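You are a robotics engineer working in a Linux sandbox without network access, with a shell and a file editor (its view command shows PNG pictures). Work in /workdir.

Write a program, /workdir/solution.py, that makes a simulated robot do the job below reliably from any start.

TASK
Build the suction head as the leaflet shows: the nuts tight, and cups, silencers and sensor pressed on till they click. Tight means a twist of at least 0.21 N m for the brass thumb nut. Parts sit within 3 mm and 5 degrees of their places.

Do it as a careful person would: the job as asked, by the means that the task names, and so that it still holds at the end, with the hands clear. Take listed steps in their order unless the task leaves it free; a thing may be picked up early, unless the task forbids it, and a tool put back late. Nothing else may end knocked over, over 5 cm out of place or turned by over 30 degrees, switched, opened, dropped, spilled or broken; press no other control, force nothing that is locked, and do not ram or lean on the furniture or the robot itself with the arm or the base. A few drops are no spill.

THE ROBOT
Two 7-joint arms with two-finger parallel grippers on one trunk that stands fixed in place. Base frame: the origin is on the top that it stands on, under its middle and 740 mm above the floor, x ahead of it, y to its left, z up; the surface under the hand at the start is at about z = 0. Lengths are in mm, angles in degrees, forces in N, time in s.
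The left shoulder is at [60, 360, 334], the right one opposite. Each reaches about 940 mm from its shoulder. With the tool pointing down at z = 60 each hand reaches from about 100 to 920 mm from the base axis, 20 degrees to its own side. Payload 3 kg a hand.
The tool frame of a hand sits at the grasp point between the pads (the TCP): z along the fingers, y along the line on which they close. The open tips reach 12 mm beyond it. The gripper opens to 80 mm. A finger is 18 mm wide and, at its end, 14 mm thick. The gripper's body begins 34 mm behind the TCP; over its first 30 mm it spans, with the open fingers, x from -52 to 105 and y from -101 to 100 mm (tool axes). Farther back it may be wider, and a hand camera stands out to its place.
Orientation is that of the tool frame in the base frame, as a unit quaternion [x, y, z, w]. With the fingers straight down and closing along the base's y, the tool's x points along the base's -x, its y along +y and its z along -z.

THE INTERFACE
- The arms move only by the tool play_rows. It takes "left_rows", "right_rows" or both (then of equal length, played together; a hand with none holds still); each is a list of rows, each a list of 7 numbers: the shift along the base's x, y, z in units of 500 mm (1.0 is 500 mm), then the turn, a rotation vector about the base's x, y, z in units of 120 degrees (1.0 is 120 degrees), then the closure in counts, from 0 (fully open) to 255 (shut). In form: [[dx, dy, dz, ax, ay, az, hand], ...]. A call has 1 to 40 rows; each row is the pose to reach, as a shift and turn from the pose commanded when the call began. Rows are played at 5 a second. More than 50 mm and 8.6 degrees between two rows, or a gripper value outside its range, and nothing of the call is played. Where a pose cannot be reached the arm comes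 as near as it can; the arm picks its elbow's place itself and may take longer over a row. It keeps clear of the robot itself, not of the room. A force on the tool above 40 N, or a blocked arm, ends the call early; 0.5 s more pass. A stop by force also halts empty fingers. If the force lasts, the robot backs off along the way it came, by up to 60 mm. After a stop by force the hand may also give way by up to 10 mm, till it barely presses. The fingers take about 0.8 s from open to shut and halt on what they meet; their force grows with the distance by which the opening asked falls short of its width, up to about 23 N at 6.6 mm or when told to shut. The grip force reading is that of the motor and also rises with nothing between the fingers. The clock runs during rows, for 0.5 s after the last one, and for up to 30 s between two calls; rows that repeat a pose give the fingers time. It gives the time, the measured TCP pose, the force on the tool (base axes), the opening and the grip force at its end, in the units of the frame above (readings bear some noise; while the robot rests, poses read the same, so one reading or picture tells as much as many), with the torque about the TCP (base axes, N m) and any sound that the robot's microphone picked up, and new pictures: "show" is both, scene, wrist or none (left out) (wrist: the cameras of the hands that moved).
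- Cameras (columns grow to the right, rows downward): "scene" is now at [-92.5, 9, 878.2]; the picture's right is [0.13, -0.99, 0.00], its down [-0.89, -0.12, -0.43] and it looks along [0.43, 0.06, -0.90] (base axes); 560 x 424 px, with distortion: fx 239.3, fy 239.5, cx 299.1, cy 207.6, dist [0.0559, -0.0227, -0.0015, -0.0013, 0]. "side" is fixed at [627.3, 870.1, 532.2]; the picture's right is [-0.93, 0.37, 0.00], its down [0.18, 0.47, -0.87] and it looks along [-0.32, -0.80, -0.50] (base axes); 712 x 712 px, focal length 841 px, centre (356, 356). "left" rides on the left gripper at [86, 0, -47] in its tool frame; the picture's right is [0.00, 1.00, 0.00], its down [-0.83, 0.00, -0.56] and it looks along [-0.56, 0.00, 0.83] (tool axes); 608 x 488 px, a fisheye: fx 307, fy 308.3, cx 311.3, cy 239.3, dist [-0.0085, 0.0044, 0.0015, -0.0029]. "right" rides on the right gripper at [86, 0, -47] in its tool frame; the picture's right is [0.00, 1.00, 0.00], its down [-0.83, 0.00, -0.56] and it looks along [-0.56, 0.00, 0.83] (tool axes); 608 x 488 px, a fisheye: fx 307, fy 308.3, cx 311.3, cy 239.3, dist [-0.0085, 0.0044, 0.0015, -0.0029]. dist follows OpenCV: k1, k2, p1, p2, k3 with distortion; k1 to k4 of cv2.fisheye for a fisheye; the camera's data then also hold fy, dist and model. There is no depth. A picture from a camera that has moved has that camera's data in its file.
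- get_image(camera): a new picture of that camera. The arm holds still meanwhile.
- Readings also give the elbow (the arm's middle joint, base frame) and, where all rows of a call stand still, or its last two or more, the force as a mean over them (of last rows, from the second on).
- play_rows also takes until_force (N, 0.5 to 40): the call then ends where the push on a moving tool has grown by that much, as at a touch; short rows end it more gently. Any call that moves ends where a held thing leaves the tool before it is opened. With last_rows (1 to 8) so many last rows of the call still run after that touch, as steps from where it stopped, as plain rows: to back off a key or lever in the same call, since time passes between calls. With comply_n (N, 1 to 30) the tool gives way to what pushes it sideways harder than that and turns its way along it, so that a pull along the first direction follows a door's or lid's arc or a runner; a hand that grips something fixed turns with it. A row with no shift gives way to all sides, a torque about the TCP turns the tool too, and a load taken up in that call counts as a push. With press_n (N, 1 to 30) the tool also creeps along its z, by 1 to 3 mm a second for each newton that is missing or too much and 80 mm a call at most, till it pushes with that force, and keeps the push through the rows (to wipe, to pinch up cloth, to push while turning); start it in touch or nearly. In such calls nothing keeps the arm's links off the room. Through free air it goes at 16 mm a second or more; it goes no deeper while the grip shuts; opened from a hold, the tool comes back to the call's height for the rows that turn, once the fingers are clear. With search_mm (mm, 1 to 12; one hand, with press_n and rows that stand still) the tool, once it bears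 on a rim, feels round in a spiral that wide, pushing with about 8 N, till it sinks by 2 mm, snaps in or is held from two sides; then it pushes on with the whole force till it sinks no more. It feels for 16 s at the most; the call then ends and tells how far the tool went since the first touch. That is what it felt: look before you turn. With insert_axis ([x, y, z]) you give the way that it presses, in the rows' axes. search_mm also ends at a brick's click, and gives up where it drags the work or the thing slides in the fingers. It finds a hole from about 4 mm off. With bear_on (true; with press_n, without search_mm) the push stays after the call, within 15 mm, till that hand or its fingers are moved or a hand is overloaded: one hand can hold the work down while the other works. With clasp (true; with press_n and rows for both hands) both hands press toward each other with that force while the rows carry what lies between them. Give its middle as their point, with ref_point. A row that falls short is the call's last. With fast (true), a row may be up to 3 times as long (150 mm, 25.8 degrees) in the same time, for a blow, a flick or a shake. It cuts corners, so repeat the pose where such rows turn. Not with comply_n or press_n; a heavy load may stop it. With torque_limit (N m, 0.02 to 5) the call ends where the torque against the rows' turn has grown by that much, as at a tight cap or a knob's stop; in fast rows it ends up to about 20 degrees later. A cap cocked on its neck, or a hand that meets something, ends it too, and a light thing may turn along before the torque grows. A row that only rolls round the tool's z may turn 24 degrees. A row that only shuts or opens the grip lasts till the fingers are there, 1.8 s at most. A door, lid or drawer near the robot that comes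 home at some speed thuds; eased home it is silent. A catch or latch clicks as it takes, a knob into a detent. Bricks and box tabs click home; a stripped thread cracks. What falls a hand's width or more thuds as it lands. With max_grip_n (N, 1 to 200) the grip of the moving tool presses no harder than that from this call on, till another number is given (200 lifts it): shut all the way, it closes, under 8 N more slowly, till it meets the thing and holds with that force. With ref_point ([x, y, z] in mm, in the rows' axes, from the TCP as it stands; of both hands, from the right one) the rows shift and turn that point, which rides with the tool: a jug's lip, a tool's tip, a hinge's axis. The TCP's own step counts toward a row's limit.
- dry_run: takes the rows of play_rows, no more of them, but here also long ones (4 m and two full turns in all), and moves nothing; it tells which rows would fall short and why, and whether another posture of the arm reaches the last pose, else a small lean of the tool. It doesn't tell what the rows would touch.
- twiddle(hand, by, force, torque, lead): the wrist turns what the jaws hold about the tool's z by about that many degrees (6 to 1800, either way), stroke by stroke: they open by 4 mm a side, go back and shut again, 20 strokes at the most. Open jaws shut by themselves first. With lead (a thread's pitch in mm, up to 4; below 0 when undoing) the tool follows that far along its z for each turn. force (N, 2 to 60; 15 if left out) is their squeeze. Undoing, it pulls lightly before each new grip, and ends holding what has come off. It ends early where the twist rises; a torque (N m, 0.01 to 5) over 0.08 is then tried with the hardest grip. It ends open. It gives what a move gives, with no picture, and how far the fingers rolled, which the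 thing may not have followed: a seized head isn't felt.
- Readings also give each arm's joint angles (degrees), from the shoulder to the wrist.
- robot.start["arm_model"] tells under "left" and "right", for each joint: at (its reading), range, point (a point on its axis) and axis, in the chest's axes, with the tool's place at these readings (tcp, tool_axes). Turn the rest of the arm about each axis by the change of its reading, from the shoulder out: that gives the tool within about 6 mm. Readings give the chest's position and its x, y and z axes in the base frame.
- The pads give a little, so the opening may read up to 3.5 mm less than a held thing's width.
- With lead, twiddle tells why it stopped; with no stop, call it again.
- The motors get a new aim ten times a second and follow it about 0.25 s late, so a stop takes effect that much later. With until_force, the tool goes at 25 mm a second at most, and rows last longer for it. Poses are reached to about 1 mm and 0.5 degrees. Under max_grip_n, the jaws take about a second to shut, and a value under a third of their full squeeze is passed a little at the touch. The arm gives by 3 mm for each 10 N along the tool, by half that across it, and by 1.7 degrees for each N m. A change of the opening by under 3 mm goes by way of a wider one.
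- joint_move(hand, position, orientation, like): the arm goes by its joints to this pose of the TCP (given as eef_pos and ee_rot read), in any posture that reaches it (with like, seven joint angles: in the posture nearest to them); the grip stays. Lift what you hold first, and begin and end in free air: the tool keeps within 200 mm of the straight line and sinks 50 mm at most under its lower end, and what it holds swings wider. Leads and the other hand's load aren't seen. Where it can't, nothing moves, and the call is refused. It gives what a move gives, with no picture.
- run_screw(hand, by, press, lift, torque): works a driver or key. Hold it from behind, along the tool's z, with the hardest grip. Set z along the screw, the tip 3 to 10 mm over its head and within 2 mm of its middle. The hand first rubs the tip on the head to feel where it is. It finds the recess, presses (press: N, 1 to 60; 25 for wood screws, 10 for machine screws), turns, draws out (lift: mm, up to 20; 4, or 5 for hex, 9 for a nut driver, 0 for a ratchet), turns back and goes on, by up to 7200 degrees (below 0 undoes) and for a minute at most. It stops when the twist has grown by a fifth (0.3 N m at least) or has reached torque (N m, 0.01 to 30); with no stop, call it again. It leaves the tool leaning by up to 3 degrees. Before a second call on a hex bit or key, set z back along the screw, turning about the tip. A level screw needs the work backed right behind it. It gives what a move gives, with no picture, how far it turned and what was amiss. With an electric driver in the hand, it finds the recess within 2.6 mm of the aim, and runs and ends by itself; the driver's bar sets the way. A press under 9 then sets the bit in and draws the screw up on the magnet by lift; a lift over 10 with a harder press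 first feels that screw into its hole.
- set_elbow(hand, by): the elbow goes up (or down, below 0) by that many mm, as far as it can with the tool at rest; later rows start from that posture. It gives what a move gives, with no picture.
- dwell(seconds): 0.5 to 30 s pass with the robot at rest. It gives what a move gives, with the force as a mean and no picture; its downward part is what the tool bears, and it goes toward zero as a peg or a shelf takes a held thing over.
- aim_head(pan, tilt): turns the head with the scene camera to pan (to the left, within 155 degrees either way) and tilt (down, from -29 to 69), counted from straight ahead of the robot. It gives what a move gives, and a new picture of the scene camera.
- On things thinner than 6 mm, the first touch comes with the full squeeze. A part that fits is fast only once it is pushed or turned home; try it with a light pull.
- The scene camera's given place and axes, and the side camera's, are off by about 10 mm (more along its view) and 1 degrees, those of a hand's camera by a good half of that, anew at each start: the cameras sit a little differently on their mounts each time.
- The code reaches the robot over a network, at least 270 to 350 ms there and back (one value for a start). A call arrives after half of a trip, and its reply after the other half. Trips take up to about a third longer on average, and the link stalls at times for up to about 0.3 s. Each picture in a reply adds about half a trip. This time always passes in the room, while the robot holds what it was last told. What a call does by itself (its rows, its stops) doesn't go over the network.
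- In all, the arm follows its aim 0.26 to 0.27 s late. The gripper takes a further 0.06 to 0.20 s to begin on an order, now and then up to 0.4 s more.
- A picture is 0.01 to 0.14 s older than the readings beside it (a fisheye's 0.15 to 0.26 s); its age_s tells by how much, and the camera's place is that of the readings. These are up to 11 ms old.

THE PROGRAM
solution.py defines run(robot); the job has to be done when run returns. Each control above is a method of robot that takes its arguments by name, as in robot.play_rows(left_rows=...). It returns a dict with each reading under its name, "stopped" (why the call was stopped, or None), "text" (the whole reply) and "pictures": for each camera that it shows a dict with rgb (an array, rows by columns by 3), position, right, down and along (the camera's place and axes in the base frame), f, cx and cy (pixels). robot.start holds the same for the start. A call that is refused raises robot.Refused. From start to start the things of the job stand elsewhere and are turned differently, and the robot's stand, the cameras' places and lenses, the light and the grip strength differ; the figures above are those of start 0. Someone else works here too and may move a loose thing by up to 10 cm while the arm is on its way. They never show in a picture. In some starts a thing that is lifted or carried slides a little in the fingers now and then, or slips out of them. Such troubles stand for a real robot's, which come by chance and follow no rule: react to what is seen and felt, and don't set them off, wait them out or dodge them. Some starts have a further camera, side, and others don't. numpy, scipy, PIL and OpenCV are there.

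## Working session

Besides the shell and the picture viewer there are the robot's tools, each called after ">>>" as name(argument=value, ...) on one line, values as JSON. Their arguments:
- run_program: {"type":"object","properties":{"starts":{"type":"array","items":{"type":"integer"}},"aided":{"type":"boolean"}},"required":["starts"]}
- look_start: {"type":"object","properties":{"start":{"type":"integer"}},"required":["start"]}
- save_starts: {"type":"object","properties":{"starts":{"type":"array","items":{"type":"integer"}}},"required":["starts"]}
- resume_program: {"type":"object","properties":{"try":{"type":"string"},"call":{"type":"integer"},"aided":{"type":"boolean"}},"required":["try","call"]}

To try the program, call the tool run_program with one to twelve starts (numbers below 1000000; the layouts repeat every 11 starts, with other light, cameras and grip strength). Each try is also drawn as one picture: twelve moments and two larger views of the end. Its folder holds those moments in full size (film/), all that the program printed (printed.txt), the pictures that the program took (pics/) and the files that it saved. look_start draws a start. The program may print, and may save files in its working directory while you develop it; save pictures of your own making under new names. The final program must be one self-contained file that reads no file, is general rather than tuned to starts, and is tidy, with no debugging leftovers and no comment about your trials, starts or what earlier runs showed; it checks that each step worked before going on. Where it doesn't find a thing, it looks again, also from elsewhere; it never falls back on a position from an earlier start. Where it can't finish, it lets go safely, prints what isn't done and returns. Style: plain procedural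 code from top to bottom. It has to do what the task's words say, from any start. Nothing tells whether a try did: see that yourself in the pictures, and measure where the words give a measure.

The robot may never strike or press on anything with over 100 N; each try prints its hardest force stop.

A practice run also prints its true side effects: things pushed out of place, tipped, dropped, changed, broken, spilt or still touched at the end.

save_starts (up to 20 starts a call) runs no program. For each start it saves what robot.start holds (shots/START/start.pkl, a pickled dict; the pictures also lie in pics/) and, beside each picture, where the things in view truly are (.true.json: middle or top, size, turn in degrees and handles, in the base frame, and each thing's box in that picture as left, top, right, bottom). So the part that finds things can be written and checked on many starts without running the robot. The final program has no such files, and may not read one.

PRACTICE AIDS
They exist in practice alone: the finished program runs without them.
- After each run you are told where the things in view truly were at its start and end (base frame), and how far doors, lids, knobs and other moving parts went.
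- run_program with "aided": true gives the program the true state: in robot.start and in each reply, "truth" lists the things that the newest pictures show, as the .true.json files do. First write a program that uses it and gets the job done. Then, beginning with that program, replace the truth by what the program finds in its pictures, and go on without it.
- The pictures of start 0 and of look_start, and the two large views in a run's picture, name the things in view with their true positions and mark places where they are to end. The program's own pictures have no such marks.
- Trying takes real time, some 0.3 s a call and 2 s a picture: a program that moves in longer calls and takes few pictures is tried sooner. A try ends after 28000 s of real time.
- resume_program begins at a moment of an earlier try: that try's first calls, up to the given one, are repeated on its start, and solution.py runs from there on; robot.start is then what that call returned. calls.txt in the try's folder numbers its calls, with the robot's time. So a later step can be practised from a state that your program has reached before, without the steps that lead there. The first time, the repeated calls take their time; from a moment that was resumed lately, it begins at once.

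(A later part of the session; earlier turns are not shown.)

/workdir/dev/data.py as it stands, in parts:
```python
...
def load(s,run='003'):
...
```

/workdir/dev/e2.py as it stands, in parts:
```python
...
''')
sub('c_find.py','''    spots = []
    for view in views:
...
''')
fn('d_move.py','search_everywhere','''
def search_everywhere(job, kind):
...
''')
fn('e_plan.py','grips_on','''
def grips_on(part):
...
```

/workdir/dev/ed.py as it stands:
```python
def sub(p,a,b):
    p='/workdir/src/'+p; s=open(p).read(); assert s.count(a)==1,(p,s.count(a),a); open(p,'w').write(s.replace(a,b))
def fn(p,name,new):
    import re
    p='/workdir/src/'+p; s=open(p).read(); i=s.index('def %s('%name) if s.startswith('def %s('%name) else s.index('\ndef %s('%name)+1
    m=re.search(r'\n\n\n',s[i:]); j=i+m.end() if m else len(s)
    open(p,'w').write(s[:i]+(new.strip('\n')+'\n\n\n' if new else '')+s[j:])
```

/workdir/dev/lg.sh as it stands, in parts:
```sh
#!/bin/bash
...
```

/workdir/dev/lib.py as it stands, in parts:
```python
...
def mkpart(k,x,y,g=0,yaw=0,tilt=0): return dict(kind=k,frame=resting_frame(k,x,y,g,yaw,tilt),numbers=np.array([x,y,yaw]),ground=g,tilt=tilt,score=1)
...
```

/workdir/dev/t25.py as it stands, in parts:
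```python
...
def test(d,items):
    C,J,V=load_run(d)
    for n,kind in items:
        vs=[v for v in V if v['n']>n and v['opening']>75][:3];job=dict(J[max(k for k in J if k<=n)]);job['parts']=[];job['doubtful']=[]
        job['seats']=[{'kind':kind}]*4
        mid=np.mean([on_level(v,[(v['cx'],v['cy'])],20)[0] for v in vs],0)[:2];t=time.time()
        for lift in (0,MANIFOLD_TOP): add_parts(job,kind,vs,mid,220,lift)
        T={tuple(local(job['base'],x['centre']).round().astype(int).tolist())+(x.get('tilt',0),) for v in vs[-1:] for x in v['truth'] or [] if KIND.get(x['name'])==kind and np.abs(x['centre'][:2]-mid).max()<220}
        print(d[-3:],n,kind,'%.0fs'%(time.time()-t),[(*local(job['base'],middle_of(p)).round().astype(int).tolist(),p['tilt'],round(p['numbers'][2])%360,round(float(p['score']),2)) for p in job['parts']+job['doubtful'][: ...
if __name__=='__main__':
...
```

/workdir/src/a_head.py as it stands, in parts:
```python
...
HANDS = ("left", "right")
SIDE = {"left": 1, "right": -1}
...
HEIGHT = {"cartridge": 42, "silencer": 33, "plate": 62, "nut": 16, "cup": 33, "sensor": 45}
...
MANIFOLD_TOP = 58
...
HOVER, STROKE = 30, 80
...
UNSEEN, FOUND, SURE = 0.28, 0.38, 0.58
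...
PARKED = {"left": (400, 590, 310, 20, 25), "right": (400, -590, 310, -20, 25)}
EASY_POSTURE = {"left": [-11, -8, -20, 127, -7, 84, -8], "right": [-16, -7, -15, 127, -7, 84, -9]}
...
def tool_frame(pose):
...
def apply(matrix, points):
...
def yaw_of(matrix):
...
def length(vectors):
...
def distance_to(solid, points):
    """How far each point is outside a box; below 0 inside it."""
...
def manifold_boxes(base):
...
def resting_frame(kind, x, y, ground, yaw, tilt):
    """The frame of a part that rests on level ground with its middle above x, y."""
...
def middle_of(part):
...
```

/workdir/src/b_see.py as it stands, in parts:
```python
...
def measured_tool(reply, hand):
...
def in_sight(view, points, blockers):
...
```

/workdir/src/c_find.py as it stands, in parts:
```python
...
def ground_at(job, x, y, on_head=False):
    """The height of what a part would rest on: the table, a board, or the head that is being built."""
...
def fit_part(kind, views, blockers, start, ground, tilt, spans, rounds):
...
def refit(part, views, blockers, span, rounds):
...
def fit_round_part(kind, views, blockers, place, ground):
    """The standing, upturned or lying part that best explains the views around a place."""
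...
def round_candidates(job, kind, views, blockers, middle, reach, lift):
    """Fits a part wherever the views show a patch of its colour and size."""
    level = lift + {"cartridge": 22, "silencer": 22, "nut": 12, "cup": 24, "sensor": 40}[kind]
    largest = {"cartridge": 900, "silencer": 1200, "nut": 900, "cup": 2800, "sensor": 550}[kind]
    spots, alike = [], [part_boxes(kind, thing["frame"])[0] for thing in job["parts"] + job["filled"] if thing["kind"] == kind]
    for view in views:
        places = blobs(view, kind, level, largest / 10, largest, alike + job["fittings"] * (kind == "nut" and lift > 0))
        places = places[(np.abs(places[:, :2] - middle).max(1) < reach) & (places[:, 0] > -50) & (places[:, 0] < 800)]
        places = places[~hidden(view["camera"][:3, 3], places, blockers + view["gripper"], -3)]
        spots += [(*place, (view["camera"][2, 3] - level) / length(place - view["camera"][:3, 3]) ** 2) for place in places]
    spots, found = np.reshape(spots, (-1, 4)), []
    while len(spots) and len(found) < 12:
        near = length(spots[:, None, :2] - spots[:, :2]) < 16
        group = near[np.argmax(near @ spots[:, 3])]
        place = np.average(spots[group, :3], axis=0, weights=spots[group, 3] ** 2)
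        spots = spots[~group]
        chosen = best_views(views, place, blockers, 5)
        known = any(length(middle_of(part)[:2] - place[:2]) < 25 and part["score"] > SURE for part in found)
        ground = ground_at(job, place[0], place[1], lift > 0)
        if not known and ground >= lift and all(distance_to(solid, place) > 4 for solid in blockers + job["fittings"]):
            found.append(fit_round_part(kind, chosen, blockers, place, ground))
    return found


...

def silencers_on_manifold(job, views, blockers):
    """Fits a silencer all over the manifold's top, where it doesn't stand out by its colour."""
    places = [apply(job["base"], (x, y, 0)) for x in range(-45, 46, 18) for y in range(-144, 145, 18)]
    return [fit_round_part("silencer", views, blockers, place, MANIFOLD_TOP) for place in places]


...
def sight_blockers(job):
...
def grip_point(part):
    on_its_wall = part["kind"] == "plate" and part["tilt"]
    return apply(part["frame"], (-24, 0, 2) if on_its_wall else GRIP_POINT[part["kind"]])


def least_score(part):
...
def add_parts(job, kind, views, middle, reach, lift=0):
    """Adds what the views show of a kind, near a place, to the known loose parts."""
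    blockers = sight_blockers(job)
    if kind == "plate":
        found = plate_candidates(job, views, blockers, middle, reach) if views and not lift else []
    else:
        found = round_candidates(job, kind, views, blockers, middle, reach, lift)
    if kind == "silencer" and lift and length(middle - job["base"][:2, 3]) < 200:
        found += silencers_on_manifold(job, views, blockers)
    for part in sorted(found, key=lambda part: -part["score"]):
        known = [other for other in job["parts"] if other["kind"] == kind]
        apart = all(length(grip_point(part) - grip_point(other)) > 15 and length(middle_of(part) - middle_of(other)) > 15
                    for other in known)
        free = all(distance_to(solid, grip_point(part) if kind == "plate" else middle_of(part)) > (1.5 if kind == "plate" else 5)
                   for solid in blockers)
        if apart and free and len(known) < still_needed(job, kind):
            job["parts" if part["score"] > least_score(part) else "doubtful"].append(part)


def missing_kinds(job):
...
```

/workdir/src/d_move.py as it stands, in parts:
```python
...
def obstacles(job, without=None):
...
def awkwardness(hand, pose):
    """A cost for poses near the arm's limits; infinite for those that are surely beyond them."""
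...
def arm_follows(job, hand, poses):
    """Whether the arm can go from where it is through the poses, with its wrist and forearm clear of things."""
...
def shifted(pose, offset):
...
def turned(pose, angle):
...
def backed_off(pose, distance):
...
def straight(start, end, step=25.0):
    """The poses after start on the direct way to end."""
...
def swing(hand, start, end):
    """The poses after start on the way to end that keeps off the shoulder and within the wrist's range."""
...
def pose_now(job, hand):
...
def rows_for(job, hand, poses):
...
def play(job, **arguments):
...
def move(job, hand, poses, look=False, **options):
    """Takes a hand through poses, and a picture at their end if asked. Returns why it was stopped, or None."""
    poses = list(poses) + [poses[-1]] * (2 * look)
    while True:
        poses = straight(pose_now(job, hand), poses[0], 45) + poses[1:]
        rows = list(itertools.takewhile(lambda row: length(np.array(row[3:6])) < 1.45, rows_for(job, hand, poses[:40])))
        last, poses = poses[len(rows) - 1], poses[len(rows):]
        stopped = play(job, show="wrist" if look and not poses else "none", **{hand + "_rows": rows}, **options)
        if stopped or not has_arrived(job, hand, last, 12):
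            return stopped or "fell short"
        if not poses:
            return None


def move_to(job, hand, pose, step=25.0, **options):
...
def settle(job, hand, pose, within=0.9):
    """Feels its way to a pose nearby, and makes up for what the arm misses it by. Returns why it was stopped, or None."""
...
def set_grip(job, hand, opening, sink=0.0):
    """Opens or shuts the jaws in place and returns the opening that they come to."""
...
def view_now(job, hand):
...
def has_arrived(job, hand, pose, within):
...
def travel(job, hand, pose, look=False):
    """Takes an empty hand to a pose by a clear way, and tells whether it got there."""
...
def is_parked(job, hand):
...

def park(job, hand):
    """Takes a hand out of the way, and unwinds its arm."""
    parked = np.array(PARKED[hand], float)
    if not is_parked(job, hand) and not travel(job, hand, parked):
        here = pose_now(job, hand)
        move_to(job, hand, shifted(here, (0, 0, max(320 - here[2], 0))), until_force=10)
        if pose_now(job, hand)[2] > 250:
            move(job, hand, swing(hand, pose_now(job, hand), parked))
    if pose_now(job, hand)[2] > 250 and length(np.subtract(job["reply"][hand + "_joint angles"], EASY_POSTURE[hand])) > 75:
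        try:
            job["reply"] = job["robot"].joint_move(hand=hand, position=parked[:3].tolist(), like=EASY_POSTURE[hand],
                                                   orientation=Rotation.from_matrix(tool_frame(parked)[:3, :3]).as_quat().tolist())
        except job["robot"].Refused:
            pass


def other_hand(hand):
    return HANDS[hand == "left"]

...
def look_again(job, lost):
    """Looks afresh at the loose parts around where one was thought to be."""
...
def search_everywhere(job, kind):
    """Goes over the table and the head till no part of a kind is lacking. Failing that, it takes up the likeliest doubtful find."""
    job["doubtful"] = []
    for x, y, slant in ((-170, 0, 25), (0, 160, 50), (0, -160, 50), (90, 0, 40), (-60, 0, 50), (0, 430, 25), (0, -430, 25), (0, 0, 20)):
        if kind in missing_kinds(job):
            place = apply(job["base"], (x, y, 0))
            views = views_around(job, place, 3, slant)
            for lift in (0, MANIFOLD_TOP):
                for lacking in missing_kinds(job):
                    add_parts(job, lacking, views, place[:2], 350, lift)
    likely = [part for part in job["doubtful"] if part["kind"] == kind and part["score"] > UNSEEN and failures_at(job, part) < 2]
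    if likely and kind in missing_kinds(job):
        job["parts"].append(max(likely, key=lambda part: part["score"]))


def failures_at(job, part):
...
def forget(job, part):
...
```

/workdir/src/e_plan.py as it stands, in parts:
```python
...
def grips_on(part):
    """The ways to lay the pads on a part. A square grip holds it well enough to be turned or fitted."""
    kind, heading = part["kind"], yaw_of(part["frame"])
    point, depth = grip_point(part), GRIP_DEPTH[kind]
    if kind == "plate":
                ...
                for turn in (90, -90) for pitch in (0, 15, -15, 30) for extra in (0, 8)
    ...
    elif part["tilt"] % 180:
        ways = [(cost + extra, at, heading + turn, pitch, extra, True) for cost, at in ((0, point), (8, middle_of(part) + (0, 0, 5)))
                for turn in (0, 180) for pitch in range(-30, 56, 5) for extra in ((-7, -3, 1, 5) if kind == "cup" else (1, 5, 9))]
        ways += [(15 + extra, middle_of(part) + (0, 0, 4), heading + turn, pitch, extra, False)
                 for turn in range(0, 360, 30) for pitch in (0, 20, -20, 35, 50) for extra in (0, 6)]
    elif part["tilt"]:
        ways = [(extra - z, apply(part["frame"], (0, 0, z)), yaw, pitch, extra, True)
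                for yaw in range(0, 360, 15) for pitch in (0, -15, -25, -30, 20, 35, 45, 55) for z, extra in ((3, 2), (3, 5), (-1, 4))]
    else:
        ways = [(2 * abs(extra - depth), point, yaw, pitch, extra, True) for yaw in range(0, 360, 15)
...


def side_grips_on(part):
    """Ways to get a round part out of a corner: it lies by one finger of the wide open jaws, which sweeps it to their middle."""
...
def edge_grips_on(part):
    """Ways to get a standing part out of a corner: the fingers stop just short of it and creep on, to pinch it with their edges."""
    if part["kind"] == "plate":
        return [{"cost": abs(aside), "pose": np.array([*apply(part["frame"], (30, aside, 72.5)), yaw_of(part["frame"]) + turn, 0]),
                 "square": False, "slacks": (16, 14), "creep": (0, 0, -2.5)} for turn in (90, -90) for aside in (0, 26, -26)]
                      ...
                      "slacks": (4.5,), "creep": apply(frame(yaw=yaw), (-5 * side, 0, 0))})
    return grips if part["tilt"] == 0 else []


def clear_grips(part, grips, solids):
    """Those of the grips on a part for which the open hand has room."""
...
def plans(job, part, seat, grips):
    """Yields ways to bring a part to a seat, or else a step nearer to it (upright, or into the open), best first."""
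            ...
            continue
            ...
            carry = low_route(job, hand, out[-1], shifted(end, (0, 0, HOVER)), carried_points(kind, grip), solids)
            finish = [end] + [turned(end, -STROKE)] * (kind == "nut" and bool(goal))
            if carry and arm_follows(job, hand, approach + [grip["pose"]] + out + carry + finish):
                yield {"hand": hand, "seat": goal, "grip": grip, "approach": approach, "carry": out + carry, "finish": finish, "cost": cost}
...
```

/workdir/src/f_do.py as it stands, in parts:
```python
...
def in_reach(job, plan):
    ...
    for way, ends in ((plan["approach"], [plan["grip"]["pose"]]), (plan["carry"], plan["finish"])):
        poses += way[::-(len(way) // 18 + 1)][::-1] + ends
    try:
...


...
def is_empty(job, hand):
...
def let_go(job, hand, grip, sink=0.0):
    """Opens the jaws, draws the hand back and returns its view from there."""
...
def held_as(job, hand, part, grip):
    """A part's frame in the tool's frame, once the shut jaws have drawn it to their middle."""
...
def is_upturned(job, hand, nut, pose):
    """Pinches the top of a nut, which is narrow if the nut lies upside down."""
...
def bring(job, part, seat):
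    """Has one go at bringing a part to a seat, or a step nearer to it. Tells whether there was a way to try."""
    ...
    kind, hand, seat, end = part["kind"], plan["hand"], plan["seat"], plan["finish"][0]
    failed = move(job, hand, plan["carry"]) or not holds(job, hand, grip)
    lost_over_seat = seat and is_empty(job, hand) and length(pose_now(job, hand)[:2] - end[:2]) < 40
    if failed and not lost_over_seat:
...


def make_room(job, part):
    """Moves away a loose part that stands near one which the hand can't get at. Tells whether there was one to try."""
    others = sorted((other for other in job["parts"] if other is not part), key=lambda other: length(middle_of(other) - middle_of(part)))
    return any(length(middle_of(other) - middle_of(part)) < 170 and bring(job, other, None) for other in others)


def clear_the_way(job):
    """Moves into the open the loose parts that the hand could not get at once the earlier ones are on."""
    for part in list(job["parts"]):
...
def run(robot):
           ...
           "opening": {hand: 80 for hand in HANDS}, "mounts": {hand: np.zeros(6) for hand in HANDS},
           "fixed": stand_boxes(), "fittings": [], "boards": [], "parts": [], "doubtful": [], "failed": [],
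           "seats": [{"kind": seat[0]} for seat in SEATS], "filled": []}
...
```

```bash
cd /workdir/dev; ./lg.sh 025_start199 224 300 150 | head -24; grep -h "passed its limit" ../runs/025*/log.txt | cut -c1-130 | head
```

```text
#224 t658 r 7 {uf: 4} [188.3 141.9 53.5] 56.6 0.1 op 20.6 F [-0.4 -0.1 0.7] 
#225 t660 r 2 [188.2 141.9 53.6] 57.1 0.0 op 4.0 F [-0.2 -0.9 1.5] 
< take grip(held [0.2 -30.0 53.6]) plate@[213.8 124.9 31.0] s0.58
#226 t664 r 18 [365.2 358.9 142.3] -0.1 -0.2 op 4.0 F [0.5 -0.1 -1.4] 
> put_in right grip(held [0.2 -30.0 53.6]) plate@[364.9 327.8 89.0] [365.0 357.8 111.6 0.0 0.0]
> press_in right plate [365.0 357.8 111.6 0.0 0.0]
#227 t666 r 4 {uf: 4} [365.6 357.0 133.8] -0.1 -0.5 op 4.0 F [0.0 0.3 0.2] row 4: FORCE 
#228 t683 r 10 {p: 14 s: 4} [367.5 358.3 132.3] 3.0 -0.8 op 4.0 F [-3.6 9.6 6.6] M0.12 [2.0 0.9 -1.3] 
#229 t693 r 10 {p: 14 s: 7} [370.6 355.1 122.6] -1.6 -2.0 op 4.0 F [-0.9 0.5 3.0] row 10: SANK [3.0 -2.9 -9.7] 
< press_in False 
> put_aside right plate grip(held [0.2 -30.0 53.6])
#230 play_rows REFUSED row 1 steps farther than a row can; nothing moved
#231 play_rows REFUSED row 1 steps farther than a row can; nothing moved
#232 play_rows REFUSED row 1 steps farther than a row can; nothing moved
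#233 t696 r 2 [370.8 354.7 122.7] -1.6 -2.0 op 13.1 F [0.7 0.3 -0.3] 
#234 play_rows REFUSED row 1 steps farther than a row can; nothing moved
> look_again plate@[370.6 355.1 31.0]
#236 play_rows REFUSED row 1 steps farther than a row can; nothing moved
#237 play_rows REFUSED row 1 steps farther than a row can; nothing moved
#238 play_rows REFUSED row 1 steps farther than a row can; nothing moved
#239 play_rows REFUSED row 1 steps farther than a row can; nothing moved
#240 play_rows REFUSED row 1 steps farther than a row can; nothing moved
#241 play_rows REFUSED row 1 steps farther than a row can; nothing moved
#242 play_rows REFUSED row 1 steps farther than a row can; nothing moved
    #88 t283 l 12 {'until_force': 4} [452.4, 131.8, 76.3] -120.1 -0.2 op 24.0 F [-0.2, -0.2, 1.3]  row 12 (left hand): the force o
      #92 t294 l 10 {'press_n': 14, 'search_mm': 4} [452.3, 129.0, 76.3] -120.0 -0.3 op 14.6 F [-0.5, 1.0, 2.4]  row 10 (left hand
    #356 t1118 l 4 {'until_force': 4} [361.5, 256.3, 70.4] 0.3 0.2 op 17.9 F [-0.3, -0.6, 0.4]  row 4 (left hand): the force on th
      #593 t1788 l 8 {'until_force': 5} [332.8, 157.6, 93.0] -120.4 -0.1 op 36.0 F [-0.9, 0.1, 3.9]  row 8 (left hand): the force 
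      #594 t1789 l 10 {'press_n': 14, 'search_mm': 4} [333.1, 157.4, 92.9] -120.4 -0.1 op 36.0 F [0.2, 0.6, 3.4]  row 2 (left hand
      #619 t1851 l 8 {'until_force': 5} [332.5, 100.0, 94.0] -75.3 -0.1 op 35.5 F [-0.9, 0.1, 2.4]  row 8 (left hand): the force o
  #155 t465 l 18  [411.6, 186.9, 106.9] -33.3 -0.6 op 26.7 F [-0.5, 1.6, 0.9]  row 18 (left hand): the force on the tool passed it
      #1547 t1949 r 10 {'press_n': 14, 'search_mm': 4} [332.9, -57.5, 94.0] 150.3 -0.1 op 36.5 F [0.1, 0.4, 1.8]  row 6 (right han
      #2089 t2789 l 17  [216.4, 40.2, 157.0] -80.4 46.3 op 80.1 F [-0.2, -0.4, -0.2]  row 2 (left hand): the force on the tool pas
      #2091 t2793 r 7  [319.9, 84.3, 184.3] 85.8 9.1 op 80.1 F [0.6, 0.7, -0.6]  row 4 (right hand): the force on the tool passed 
```

```bash
cd /workdir/dev; python - <<'E'
from lib import *
C=pickle.load(open('/workdir/runs/025_start199/calls.pkl','rb'))
for n,name,kw,r in C:
    if n in (228,229): print(n,np.degrees(np.arcsin(measured_tool(r,'right')[2,1])))
E
./lg.sh 025_start203 2082 2095 170 | head -30
```

```text
228 0.4371908595160226
229 -8.690462331442138
#2082 t2775 r 4 [281.2 109.4 87.9] -179.9 9.9 op 44.1 F [-0.7 0.0 0.0] 
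> look_again cup@[301.7 108.9 16.5] s0.45
#2083 t2776 l 22 [199.1 -38.8 115.2] -85.9 50.8 op 80.1 F [-0.3 0.1 0.8] 
#2084 t2778 l 9 {uf: 10} [198.9 -38.9 115.0] -85.9 50.8 op 80.1 F [-0.3 -0.4 0.3] 
#2085 t2780 r 7 [328.9 108.4 177.0] -179.8 8.9 op 80.1 F [-0.4 -0.3 0.5] PIC
#2086 t2782 l 19 [220.6 35.8 138.3] -78.4 47.7 op 80.1 F [0.6 0.3 0.2] 
#2087 t2784 l 8 {uf: 10} [220.8 35.2 154.9] -78.7 48.1 op 80.1 F [0.5 -1.9 -1.4] M-0.14 row 2: FORCE 
#2088 t2788 r 15 [311.6 81.8 176.6] 94.3 8.5 op 80.1 F [29.1 -3.9 0.9] M2.58 PIC
#2089 t2789 l 17 [216.4 40.2 157.0] -80.4 46.3 op 80.1 F [-0.2 -0.4 -0.2] row 2: the force on the tool passed its limit a 
#2090 t2791 l 7 {uf: 10} [213.8 40.8 173.9] -80.0 46.5 op 80.1 F [-1.3 0.1 -1.0] M-0.10 row 2: FORCE 
#2091 t2793 r 7 [319.9 84.3 184.3] 85.8 9.1 op 80.1 F [0.6 0.7 -0.6] row 4: the force on the tool passed its limit PIC
#2092 t2794 l 17 [219.3 56.0 177.9] -81.8 46.1 op 80.1 F [-26.2 -16.7 -6.3] M-2.96 
#2093 t2796 l 6 {uf: 10} [218.4 59.4 189.2] -82.4 47.2 op 80.1 F [-0.5 -0.6 -0.1] row 1: FORCE 
#2094 play_rows REFUSED row 1 steps farther than a row can; nothing moved
#2095 t2798 l 16 [233.9 65.8 196.0] -81.7 46.8 op 79.5 F [-2.0 -2.1 0.6] M-0.11 row 3: the force on the tool passed its limit a 
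```

```bash
cd /workdir/dev; ./lg.sh 025_start203 2030 2082 250 | grep -E "^#[0-9]+ t[0-9]+ l |joint_move|choose" | cut -c1-130| head -30; python - <<'E'
from lib import *
C=pickle.load(open('/workdir/runs/025_start203/calls.pkl','rb'))
last=None
for n,name,kw,r in C:
    if 2030<n<2088 and 'left_rows' in kw and name=='play_rows': print(n,r['left_joint angles'],[(k,v) for k,v in r.items() if 'short' in k or 'note' in k])
print(C[0][3]['arm_model']['left']['range'])
E
```

```text
#2030 t2715 l 10 {uf: 10} [180.5 -89.0 79.1] -90.0 52.8 op 80.1 F [0.9 0.0 -0.2] 
#2032 t2716 l 22 [180.5 -89.0 79.1] -90.0 52.8 op 80.1 F [0.2 1.0 0.1] 
#2033 t2718 l 10 {uf: 10} [180.5 -89.0 79.1] -90.0 52.8 op 80.1 F [0.4 0.6 -0.3] 
#2035 t2719 l 22 [180.5 -89.0 79.1] -90.0 52.8 op 80.1 F [0.0 0.1 -0.2] 
#2036 t2720 l 10 {uf: 10} [180.5 -89.0 79.1] -90.0 52.8 op 80.1 F [-0.1 -0.6 0.4] 
#2040 t2723 l 22 [180.5 -89.0 79.1] -90.0 52.8 op 80.1 F [0.6 0.2 -0.2] 
#2041 t2724 l 10 {uf: 10} [180.6 -89.0 79.1] -90.0 52.8 op 80.1 F [-0.3 0.4 0.6] 
#2043 t2726 l 22 [180.5 -89.0 79.1] -90.0 52.8 op 80.1 F [-0.1 -0.6 0.2] 
#2044 t2727 l 10 {uf: 10} [180.5 -89.0 79.1] -90.0 52.8 op 80.1 F [0.8 0.6 -0.4] 
#2046 t2729 l 22 [180.5 -89.0 79.1] -90.0 52.8 op 80.1 F [0.6 0.0 -0.3] 
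#2047 t2730 l 10 {uf: 10} [180.5 -89.0 79.1] -90.0 52.8 op 80.1 F [0.0 0.2 -0.9] 
#2050 t2732 l 22 [180.5 -89.0 79.1] -90.0 52.8 op 80.1 F [0.8 -0.2 0.2] 
#2051 t2733 l 10 {uf: 10} [180.5 -89.0 79.1] -90.0 52.8 op 80.1 F [-0.1 0.2 0.0] 
#2057 t2737 l 22 [180.5 -89.0 79.1] -90.0 52.8 op 80.1 F [-0.3 -0.4 0.6] 
#2058 t2738 l 10 {uf: 10} [180.5 -89.0 79.1] -90.0 52.8 op 80.1 F [0.0 0.3 0.8] 
#2062 t2741 l 22 [180.5 -89.0 79.1] -90.0 52.8 op 80.1 F [-0.1 -0.4 -0.6] 
#2063 t2742 l 10 {uf: 10} [180.5 -89.0 79.1] -90.0 52.8 op 80.1 F [0.5 0.2 0.0] 
< choose_plan None cpu 10.2 
#2066 t2744 l 22 [180.5 -89.0 79.1] -90.0 52.8 op 80.1 F [0.2 -0.3 -0.7] 
#2067 t2745 l 10 {uf: 10} [180.5 -89.0 79.1] -90.0 52.8 op 80.1 F [-0.1 -0.1 0.1] 
#2069 t2750 l 22 [180.5 -89.0 79.1] -90.0 52.8 op 80.1 F [1.1 0.2 0.4] 
#2070 t2751 l 10 {uf: 10} [180.5 -89.0 79.1] -90.0 52.8 op 80.1 F [-0.4 0.2 -0.1] 
< choose_plan plan(right table grip [290.3 108.9 38.1 180.0 10.0] end [228.7 159.8 38.1 180.0 10.0]) cpu 3.7 
2032 [-65.4, -50.1, 139.3, 100.7, 14.5, 92.2, -26.0] []
2033 [-65.4, -50.1, 139.3, 100.7, 14.5, 92.2, -26.0] []
2035 [-65.4, -50.1, 139.3, 100.7, 14.5, 92.2, -26.0] []
2036 [-65.4, -50.1, 139.3, 100.7, 14.5, 92.2, -26.0] []
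2040 [-65.4, -50.1, 139.3, 100.7, 14.5, 92.2, -26.0] []
2041 [-65.4, -50.1, 139.3, 100.7, 14.5, 92.2, -26.0] []
2043 [-65.4, -50.1, 139.3, 100.7, 14.5, 92.2, -26.0] []
2044 [-65.4, -50.1, 139.3, 100.7, 14.5, 92.2, -26.0] []
2046 [-65.4, -50.1, 139.3, 100.7, 14.5, 92.2, -26.0] []
2047 [-65.4, -50.1, 139.3, 100.7, 14.5, 92.2, -26.0] []
2050 [-65.4, -50.1, 139.3, 100.7, 14.5, 92.2, -26.0] []
2051 [-65.4, -50.1, 139.3, 100.7, 14.5, 92.2, -26.0] []
2057 [-65.4, -50.1, 139.3, 100.7, 14.5, 92.2, -26.0] []
2058 [-65.4, -50.1, 139.3, 100.7, 14.5, 92.2, -26.0] []
2062 [-65.4, -50.1, 139.3, 100.7, 14.5, 92.2, -26.0] []
2063 [-65.4, -50.1, 139.3, 100.7, 14.5, 92.2, -26.0] []
2066 [-65.4, -50.1, 139.3, 100.7, 14.5, 92.2, -26.0] []
2067 [-65.4, -50.1, 139.3, 100.7, 14.5, 92.2, -26.0] []
2069 [-65.4, -50.1, 139.3, 100.7, 14.5, 92.2, -26.0] []
2070 [-65.4, -50.1, 139.3, 100.7, 14.5, 92.2, -26.0] []
2083 [-62.1, -39.9, 134.0, 113.8, 12.5, 88.2, -26.0] []
2084 [-62.1, -39.9, 134.1, 113.7, 12.5, 88.2, -26.0] []
2086 [-58.3, -27.6, 125.7, 129.4, 9.6, 81.8, -23.0] []
2087 [-42.5, -42.5, 108.6, 128.1, 21.4, 88.4, -36.2] []
[[-164.0, 164.0], [-99.0, 99.0], [-164.0, 164.0], [6.0, 174.0], [-164.0, 164.0], [-33.0, 179.0], [-209.0, 119.0]]
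```

```bash
cd /workdir/dev; N=$(grep -m1 -E "#[0-9]+ t[0-9]+ l .*\[180\.[0-9], -8[89]\.[0-9], 7[89]" ../runs/025_start203/log.txt | sed -E 's/ *#([0-9]+).*/\1/'); echo $N; ./lg.sh 025_start203 $((N-9)) $((N+5)) 200 | head -28; grep -E "^ *$((N+2))[ .:]" ../runs/025_start203/calls.txt | cut -c1-600; python - <<E
from lib import *
C=pickle.load(open('/workdir/runs/025_start203/calls.pkl','rb'))
for n,name,kw,r in C:
    if n in ($N,$N+2): print({k:v for k,v in r.items() if k not in ('truth',)})
E
```

```text
1941
#1933 t2604 l 20 [235.4 122.8 68.9] -38.1 -9.9 op 48.2 F [-0.4 0.6 0.2] PIC
#1934 t2607 l 7 {uf: 4} [240.8 119.9 39.2] -37.2 -10.2 op 48.2 F [0.5 -0.5 0.7] 
#1935 t2608 l 1 {uf: 4} [241.2 120.3 42.3] -37.1 -9.9 op 48.2 F [-0.5 0.3 0.1] 
#1936 t2610 l 7 {uf: 4} [243.5 117.8 18.1] -37.6 -10.0 op 48.2 F [0.0 -0.7 0.1] 
#1937 t2612 l 2 [243.4 117.6 18.1] -37.6 -9.9 op 36.2 F [-0.4 0.1 -0.2] 
< take grip(held [-26.3 -0.0 12.1]) cup@[253.5 110.3 16.4] t70 s0.70
#1938 t2617 l 18 [182.1 -55.4 60.7] -89.8 52.9 op 36.2 F [0.7 0.9 0.0] 
> set_down left cup grip(held [-26.3 -0.0 12.1]) [180.0 -56.2 29.2 270.0 53.0]
#1939 t2618 l 13 {uf: 2.5} [180.8 -56.6 54.7] -89.9 52.9 op 36.2 F [0.7 -0.1 0.2] row 4: FORCE 
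#1940 t2620 l 2 [180.8 -56.6 54.6] -89.9 52.9 op 48.4 F [0.6 0.3 -0.8] 
#1941 t2623 l 12 {uf: 10} [180.6 -89.0 79.1] -90.0 52.8 op 48.4 F [-0.2 0.3 -1.0] PIC
> look_again cup@[185.9 -55.2 16.5] s0.20
#1942 t2624 l 10 [180.5 -89.0 79.1] -90.0 52.8 op 80.1 F [-0.9 -0.3 -1.3] PIC
#1943 t2626 l 12 [180.5 -89.0 79.1] -90.0 52.8 op 80.1 F [-1.5 -0.2 0.3] PIC
#1944 t2627 l 12 [180.5 -89.0 79.1] -90.0 52.8 op 80.1 F [-0.1 0.5 -0.8] PIC
#1945 t2628 l 14 [180.5 -89.0 79.1] -90.0 52.8 op 80.1 F [0.4 -0.5 -0.6] PIC
#1946 t2630 l 14 [180.5 -89.0 79.1] -90.0 52.8 op 80.1 F [0.1 0.0 -1.2] PIC
1943 2625.7 s play_rows
{'stopped': None, 'time_s': 2622.6, 'left_eef_pos': [180.6, -89.0, 79.1], 'left_ee_rot': [0.632, 0.634, 0.316, -0.313], 'left_ft_force': [-0.2, 0.3, -1.0], 'left_moment': [-0.01, -0.01, 0.0], 'left_opening': 48.4, 'left_finger_force': 0.1, 'left_joint angles': [-65.4, -50.1, 139.3, 100.7, 14.5, 92.2, -26.0], 'left_elbow': [-7.5, 82.2, 490.4], 'left hand out of reach, approached as far as the arm can': 'row 10 (row 10: the arm would meet the other arm; short by 5.0 mm and 0.0 degrees)', 'right_eef_pos': [399.9, -590.3, 310.0], 'right_ee_rot': [0.169, 0.961, 0.037, -0.214], 'right_ft_force': [0.1, 0.5, -0.1], 'right_moment': [-0.02, 0.01, -0.01], 'right_opening': 79.6, 'right_finger_force': 0.1, 'right_joint angles': [-10.6, -7.5, -20.5, 127.4, -7.0, 84.5, -8.2], 'right_elbow': [88.6, -397.4, 658.6], "left joints allow a turn about the tool's z of": [0.0, 0.0], 'chest position': [0.0, -0.1, 334.0], 'chest axes': [[1.0, 0.0, 0.0], [0.0, 1.0, 0.0], [0.0, 0.0, 1.0]], 'stops so far': '3, the hardest at 43 N', 'pictures': {'left': {'position': array([179.4, -74.6, 176.6]), 'right': array([1., 0., 0.]), 'down': array([ 0.  , -0.95, -0.32]), 'along': array([ 0.  ,  0.32, -0.95]), 'f':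 307.0, 'cx': 311.3, 'cy': 239.3, 'fy': 308.3, 'dist': array([-0.01,  0.  ,  0.  , -0.  ]), 'model': 'fisheye', 'age_s': 0.207}}}
{'stopped': None, 'time_s': 2625.7, 'left_eef_pos': [180.5, -89.0, 79.1], 'left_ee_rot': [0.632, 0.634, 0.316, -0.313], 'left_ft_force': [-1.5, -0.2, 0.3], 'left_moment': [-0.03, -0.01, 0.02], 'left_opening': 80.1, 'left_finger_force': 0.0, 'left_joint angles': [-65.4, -50.1, 139.3, 100.7, 14.5, 92.2, -26.0], 'left_elbow': [-7.5, 82.2, 490.4], 'left hand out of reach, approached as far as the arm can': 'row 1 (row 1: the arm would meet the other arm; short by 20.0 mm and 0.0 degrees)', 'right_eef_pos': [399.9, -590.3, 310.0], 'right_ee_rot': [0.169, 0.961, 0.037, -0.214], 'right_ft_force': [0.1, 0.6, -0.1], 'right_moment': [-0.03, -0.01, 0.01], 'right_opening': 79.6, 'right_finger_force': 0.0, 'right_joint angles': [-10.6, -7.5, -20.5, 127.4, -7.0, 84.5, -8.2], 'right_elbow': [88.6, -397.4, 658.6], "left joints allow a turn about the tool's z of": [0.0, 0.0], 'chest position': [0.0, -0.1, 334.0], 'chest axes': [[1.0, 0.0, 0.0], [0.0, 1.0, 0.0], [0.0, 0.0, 1.0]], 'stops so far': '3, the hardest at 43 N', 'pictures': {'left': {'position': array([179.3, -74.6, 176.6]), 'right': array([1., 0., 0.]), 'down': array([ 0.  , -0.95, -0.32]), 'along': array([ 0.  ,  0.32, -0.95]), 'f': 307.0, 'cx': 311.3, 'cy': 239.3, 'fy': 308.3, 'dist': array([-0.01,  0.  ,  0.  , -0.  ]), 'model': 'fisheye', 'age_s': 0.204}}}
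```

```bash
cd /workdir/dev; cat > e3.py <<'E'
from ed import *
sub('c_find.py','''        ground = ground_at(job, place[0], place[1], lift > 0)
        if not known and ground >= lift and all(''','''        ground = max(ground_at(job, place[0], place[1], lift > 0), lift)
        borne = not lift or any(distance_to(solid, (place[0], place[1], lift)) < 15 for solid in manifold_boxes(job["base"]))
        if not known and borne and all(''')
fn('c_find.py','silencers_on_manifold','''
def pale_candidates(job, kind, views, blockers):
    """Fits a silencer or a side plate wherever it may have fallen on the manifold, where neither stands out by its colour."""
    if kind == "silencer":
        return [fit_round_part(kind, views, blockers, apply(job["base"], (x, y, 0)), MANIFOLD_TOP)
                for x in range(-45, 46, 18) for y in range(-144, 145, 18)]
    starts = [(*apply(seat["frame"], (x, y, 0))[:2], yaw_of(seat["frame"]) + yaw) for seat in job["seats"] if seat["kind"] == kind
              for x in range(-24, 37, 12) for y in range(-36, 37, 12) for yaw in (-24, -12, 0, 12, 24)]
    return [fit_part(kind, views, blockers, start, MANIFOLD_TOP + rise, tilt, (6, 6, 6), 3)
            for start in starts for rise, tilt in ((0, 0), (0, 20), (13, 0))]
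''')
sub('c_find.py','''    if kind == "silencer" and lift and length(middle - job["base"][:2, 3]) < 200:
        found += silencers_on_manifold(job, views, blockers)
''','''    if kind in ("silencer", "plate") and lift and length(middle - job["base"][:2, 3]) < 220:
        found += pale_candidates(job, kind, views, blockers)
''')
sub('c_find.py','part["kind"] == "plate" and part["tilt"]\n','part["kind"] == "plate" and part["tilt"] == 90\n')
sub('e_plan.py','for cost, at in ((0, point), (8, middle_of(part) + (0, 0, 5)))\n','\n                for cost, at in ((0, point), (6, point + (0, 0, 4)), (8, middle_of(part) + (0, 0, 5)))\n')
sub('e_plan.py','extra, True) \n','extra, True)\n')
sub('e_plan.py','''    if part["kind"] == "plate":
        return [{"cost": abs(aside), "pose": np.array''','''    if part["tilt"]:
        return []
    if part["kind"] == "plate":
        return [{"cost": abs(aside), "pose": np.array''')
sub('e_plan.py','    return grips if part["tilt"] == 0 else []','    return grips')
sub('e_plan.py','''            finish = [end] + [turned(end, -STROKE)] * (kind == "nut" and bool(goal))
''','''            finish = [end, turned(end, -STROKE)] if kind == "nut" and goal else [end, backed_off(end, 50)]
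            finish.append(shifted(finish[-1], (0, 0, 50)))
''')
sub('f_do.py','len(way) // 18 + 1','len(way) // 17 + 1')
sub('d_move.py','''    poses = list(poses) + [poses[-1]] * (2 * look)
    while True:
''','''    poses = list(poses) + [poses[-1]] * (2 * look)
    *level, jaws = rows_for(job, hand, [pose_now(job, hand)])[0]
    if length(level) > 2 / 120:
        play(job, **{hand + "_rows": [[*(share * np.array(level)), jaws] for share in (0.25, 0.5, 0.75, 1)]})
    while True:
''')
fn('d_move.py','park','''
def park(job, hand):
    """Takes a hand out of the way, and unwinds its arm."""
    parked = np.array(PARKED[hand], float)
    for ahead, aside in ((0, 0), (0, 70), (70, 0)):
        if is_parked(job, hand) or travel(job, hand, parked):
            break
        here = pose_now(job, hand)
        move_to(job, hand, shifted(here, (ahead, aside * SIDE[hand], max(320 - here[2], 0))), until_force=10)
        if pose_now(job, hand)[2] > 250:
            move(job, hand, swing(hand, pose_now(job, hand), parked))
    if pose_now(job, hand)[2] > 250 and length(np.subtract(job["reply"][hand + "_joint angles"], EASY_POSTURE[hand])) > 75:
        try:
            job["reply"] = job["robot"].joint_move(hand=hand, position=parked[:3].tolist(), like=EASY_POSTURE[hand],
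                                                   orientation=Rotation.from_matrix(tool_frame(parked)[:3, :3]).as_quat().tolist())
        except job["robot"].Refused:
            pass
''')
fn('f_do.py','holds','''
def holds(job, hand, grip, squarely):
    """Whether the shut jaws have something between them, and if asked, whether it is as wide as the grip would have it."""
    return not is_empty(job, hand) and (not squarely or -5 < job["reply"][hand + "_opening"] - grip["width"] < 2.5)
''')
fn('f_do.py','take','''
def is_still_there(job, hand, part):
    """Checks a part's place in the hand's picture, and corrects it."""
    view, blockers = view_now(job, hand), sight_blockers(job)
    if part["score"] < least_score(part) or not in_sight(view, grip_point(part), blockers):
        return True
    near, wide = refit(part, [view], blockers, 1.5, 2), refit(part, [view], blockers, 6, 4)
    seen = wide if wide["score"] > near["score"] + (0.15 if part["tilt"] else 0.04) else near
    part.update(seen, score=part["score"])
    return seen["score"] > (UNSEEN if part["tilt"] or part["ground"] >= MANIFOLD_TOP else least_score(part))


def take(job, part, plan):
    """Goes to a part, makes sure of its place and grips it. Returns the grip as it came out, or None."""
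    hand, grip, before = plan["hand"], plan["grip"], part["frame"]
    job["opening"][hand] = grip["opening"]
    if move(job, hand, plan["approach"], look=True):
        job["failed"].append(grip["pose"])
        return park(job, hand)
    if not is_still_there(job, hand, part):
        job["failed"].append(grip["pose"])
        return look_again(job, part)
    change, leeway = part["frame"] @ np.linalg.inv(before), 2 if part["tilt"] else 1
    pose = np.r_[apply(change, grip["pose"][:3]), grip["pose"][3] + yaw_of(change), grip["pose"][4]]
    if length(pose[:3] - grip["pose"][:3]) > 3 * leeway or abs(yaw_of(change)) > 5 * leeway:
        return None
    stopped = settle(job, hand, backed_off(pose, 14 if "creep" in grip else 24), grip["slack"] / 7)
    if not stopped and part["kind"] == "nut" and plan["seat"] and is_upturned(job, hand, part, pose):
        part.update(tilt=180, frame=resting_frame("nut", pose[0], pose[1], part["ground"], 0, 180))
        move_to(job, hand, plan["approach"][-1], step=15)
        return None
    if not stopped and (not settle(job, hand, pose) or not plan["seat"] and has_arrived(job, hand, pose, 4)):
        if "creep" in grip:
            move_to(job, hand, shifted(pose, grip["creep"]), step=0.8, until_force=4)
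        set_grip(job, hand, 0)
        if holds(job, hand, grip, plan["seat"]):
            forget(job, part)
            return dict(grip, pose=pose, held=held_as(job, hand, part, dict(grip, pose=pose)))
        set_grip(job, hand, grip["opening"])
    move_to(job, hand, plan["approach"][-1], step=15)
    job["failed"].append(grip["pose"])
    return look_again(job, part)
''')
fn('f_do.py','set_down','''
def tip_over(job, hand, matrix):
    """Pushes a side plate that lies on its wall, with its foot standing between the jaws, over onto that foot."""
    set_grip(job, hand, 32)
    low = pose_now(job, hand)
    low[2] = 46
    move(job, hand, straight(low, shifted(low, -56 * matrix[:3, 2]), 5), until_force=8)


def set_down(job, hand, kind, grip, end):
    """Lowers a held part onto the table, lets go of it and notes where it is."""
    matrix = tool_frame(end) @ grip["held"]
    move_to(job, hand, shifted(end, (0, 0, -5)), step=3, until_force=2.5)
    if kind == "plate" and matrix[2, 2] < 0.5:
        tip_over(job, hand, matrix)
    view = let_go(job, hand, grip)
    x, y, _ = apply(matrix, (0, 0, HEIGHT[kind] / 2))
    part = fit_part(kind, [view], sight_blockers(job), (x, y, yaw_of(matrix)), 0, 0, (8, 8, 5 * (kind == "plate")), 4)
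    job["parts"].append(part)
    if part["score"] < least_score(part) + 0.05 or matrix[2, 2] < 0.99:
        look_again(job, part)
''')
sub('f_do.py','or not holds(job, hand, grip)\n','or not holds(job, hand, grip, seat)\n')
fn('f_do.py','make_room','''
def make_room(job, part):
    """Moves away a loose part that keeps the hand from getting at another. Tells whether there was one to try."""
    others = sorted((other for other in job["parts"] if other is not part), key=lambda other: length(middle_of(other) - middle_of(part)))
    if not any(plans(dict(job, parts=[part]), part, None, grips_on(part) + edge_grips_on(part) + side_grips_on(part))):
        return False
    return any(length(middle_of(other) - middle_of(part)) < 170 and bring(job, other, None) for other in others)
''')
E
python e3.py; sed -i "s/job\['seats'\]=\[{'kind':kind}\]\*4/job['seats']=[s for s in job['seats'] if s['kind']==kind]*(1 if kind=='plate' else 2)/" t25.py; python t25.py 207:sen630 199:pla206 203:pla101,pla136 > o1.txt & python t25.py 212:pla84 206:pla149 213:pla92 202:pla324 > o2.txt; wait; cat o1.txt o2.txt
```

```text
207 630 sensor 1s [(-80, 57, 22, 0, 0, 0.22)] TRUE set()
199 206 plate 30s [(30, 134, 98, 20, 94, 0.47), (188, 78, 32, 90, 358, 0.21)] TRUE {(-152, -75, 31, 0), (30, 134, 99, 22)}
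203 101 plate 33s [(-52, -315, 46, 90, 270, 0.24)] TRUE {(2, -134, 99, 22)}
203 136 plate 32s [(-14, 137, 98, 20, 88, 0.49), (0, -125, 89, 0, 270, 0.43), (17, 363, 40, 90, 91, 0.28)] TRUE {(-14, 137, 98, 20)}
212 84 plate 32s [(-192, 25, 31, 0, 357, 0.48), (8, -137, 98, 20, 271, 0.48), (-53, -307, 45, 0, 91, 0.21)] TRUE {(-193, 25, 31, 0), (9, -137, 98, 19)}
206 149 plate 33s [(-12, -242, 32, 90, 76, 0.28)] TRUE {(-12, -256, 3, 136), (190, -300, 32, 90)}
213 92 plate 29s [(-28, 231, 32, 90, 106, 0.63), (6, 241, 32, 90, 106, 0.3)] TRUE {(-28, 231, 32, 90)}
202 324 plate 28s [(-30, 242, 32, 90, 113, 0.57), (-6, 252, 32, 90, 113, 0.34)] TRUE {(-30, 242, 32, 90)}
```

```bash
cd /workdir/dev; cat > e4.py <<'E'
from ed import *
sub('c_find.py','''    return [fit_part(kind, views, blockers, start, MANIFOLD_TOP + rise, tilt, (6, 6, 6), 3)
            for start in starts for rise, tilt in ((0, 0), (0, 20), (13, 0))]
''','''    trials = [fit_part(kind, views, blockers, start, MANIFOLD_TOP + rise, tilt, (6, 6, 6), 1)
              for start in starts for rise, tilt in ((0, 0), (13, 0), (0, 19), (0, 22))]
    return [refit(trial, views, blockers, 3, 2) for trial in sorted(trials, key=lambda trial: -trial["score"])[:10]]
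''')
E
python e4.py; sed -i "s/job\['doubtful'\]\[:1\]/sorted(job['doubtful'],key=lambda p:-p['score'])[:1]/" t25.py; python t25.py 207:sen630 199:pla206 203:pla101,pla136 > o1.txt & python t25.py 212:pla84 206:pla149 213:pla92 202:pla324 > o2.txt; wait; cat o1.txt o2.txt
cat > t20.py <<'E'
"""map of where a dropped part can be taken"""
from lib import *
d,n,kind,tilt=sys.argv[1:5];tilt=int(tilt)
job=pickle.load(open(f'../runs/{d}/job{n}.pkl','rb'));job['parts']=[];job['boards']=[];b=job['base']
rng=np.random.default_rng(0)
for x in range(150,-151,-15):
    row=''
    for y in range(0,226,15):
        p=apply(b,(x,y,0));part=mkpart(kind,p[0],p[1],0,rng.uniform(0,360),tilt);solids=obstacles(job)
        if min(distance_to(s,middle_of(part)) for s in solids)<12: row+='#';continue
        if min(distance_to(s,middle_of(part)+(0,0,40)) for s in solids)>60: row+=' ';continue
        for f,c in ((grips_on,'.'),(edge_grips_on,'e'),(side_grips_on,'s')):
            if any(min(awkwardness(h,g['pose']) for h in HANDS)<99 and any(arm_follows(job,h,straight(pose_now(job,h),g['pose'])[:0]+swing(h,pose_now(job,h),shifted(g['pose'],(0,0,150)))+[g['pose']]) for h in HANDS) for g in clear_grips(part,f(part),solids)): row+=c;break
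        else: row+='X'
    print('%4d'%x,row,flush=True)
E
ls ../runs/022_start113/job* | sed 's/.*job//' | tr '\n' ' '
```

```text
207 630 sensor 1s [(-84, 17, 80, 0, 0, 0.26)] TRUE set()
199 206 plate 14s [(30, 134, 99, 22, 94, 0.5), (188, 78, 32, 90, 358, 0.21)] TRUE {(-152, -75, 31, 0), (30, 134, 99, 22)}
203 101 plate 15s [(2, -133, 99, 22, 270, 0.47), (-52, -315, 46, 90, 270, 0.24)] TRUE {(2, -134, 99, 22)}
203 136 plate 14s [(-13, 137, 98, 19, 88, 0.49), (0, -125, 89, 0, 270, 0.43), (17, 363, 40, 90, 91, 0.28)] TRUE {(-14, 137, 98, 20)}
212 84 plate 14s [(-192, 25, 31, 0, 357, 0.48), (9, -137, 98, 19, 270, 0.55), (-53, -307, 45, 0, 91, 0.21)] TRUE {(-193, 25, 31, 0), (9, -137, 98, 19)}
206 149 plate 15s [(-2, 167, 102, 0, 90, 0.31)] TRUE {(-12, -256, 3, 136), (190, -300, 32, 90)}
213 92 plate 13s [(-28, 231, 32, 90, 106, 0.63), (6, 241, 32, 90, 106, 0.3)] TRUE {(-28, 231, 32, 90)}
202 324 plate 13s [(-30, 242, 32, 90, 113, 0.57), (-6, 252, 32, 90, 113, 0.34)] TRUE {(-30, 242, 32, 90)}
013.pkl 025.pkl 038.pkl 048.pkl 060.pkl 070.pkl 080.pkl 102.pkl 111.pkl 122.pkl 185.pkl 233.pkl 289.pkl 337.pkl 350.pkl 360.pkl 377.pkl 390.pkl 402.pkl 421.pkl 
```

```bash
cd /workdir/dev; cat > e5.py <<'E'
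from ed import *
sub('d_move.py','''part["score"] > UNSEEN and failures_at(job, part) < 2]
    if likely and kind in missing_kinds(job):
        job["parts"].append(max(likely, key=lambda part: part["score"]))
''','''part["score"] > UNSEEN - 0.04]
    if likely and kind in missing_kinds(job) and job["long shots"]:
        job["parts"].append(max(likely, key=lambda part: part["score"] - 0.1 * failures_at(job, part)))
        job["long shots"] -= 1
''')
sub('f_do.py','"doubtful": [], ','"doubtful": [], "long shots": 4, ')
E
python e5.py; (timeout 550 python t20.py 022_start113 289 nut 180 > o1.txt) & timeout 550 python t20.py 022_start113 390 cup 67 > o2.txt; wait; paste o1.txt o2.txt
```

```text
 150 XXXXXssX........	 150 XXXXsss.........
 135 XXXss..         	 135 XXXXXX.         
 120 XXXss......     	 120 XXXXsss....     
 105 XXXXss........  	 105 XssXX.ss......  
  90 XXXXXXs.......  	  90 XXXXXXX.......  
  75 XXXXXXXXX.ss... 	  75 XXXXXXXX..s.... 
  60 #######XXXsss.. 	  60 #######XXXXs... 
  45 #######XXXXXs.. 	  45 #######XXXXX... 
  30 #######XXXXXs.. 	  30 #######XXXXXs.. 
  15 #######XXXXXX.. 	  15 #######XXXXXs.. 
   0 #######XXXXXX.. 	   0 #######XXXXX... 
 -15 #######XXXXXX.. 	 -15 #######XXXXX... 
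 -30 #######XXXXXs.. 	 -30 #######XXXXX... 
 -45 #######XXXXXs.. 	 -45 #######XXsXs... 
 -60 #######s..sss.. 	 -60 #######.ss..... 
 -75 XXXXss......... 	 -75 XXXXs.s........ 
 -90 ss............  	 -90 .s............  
-105 ..............  	-105 ..............  
-120 ...........     	-120 ...........     
-135 .....           	-135 .....           
-150 ....            	-150 ....            
```

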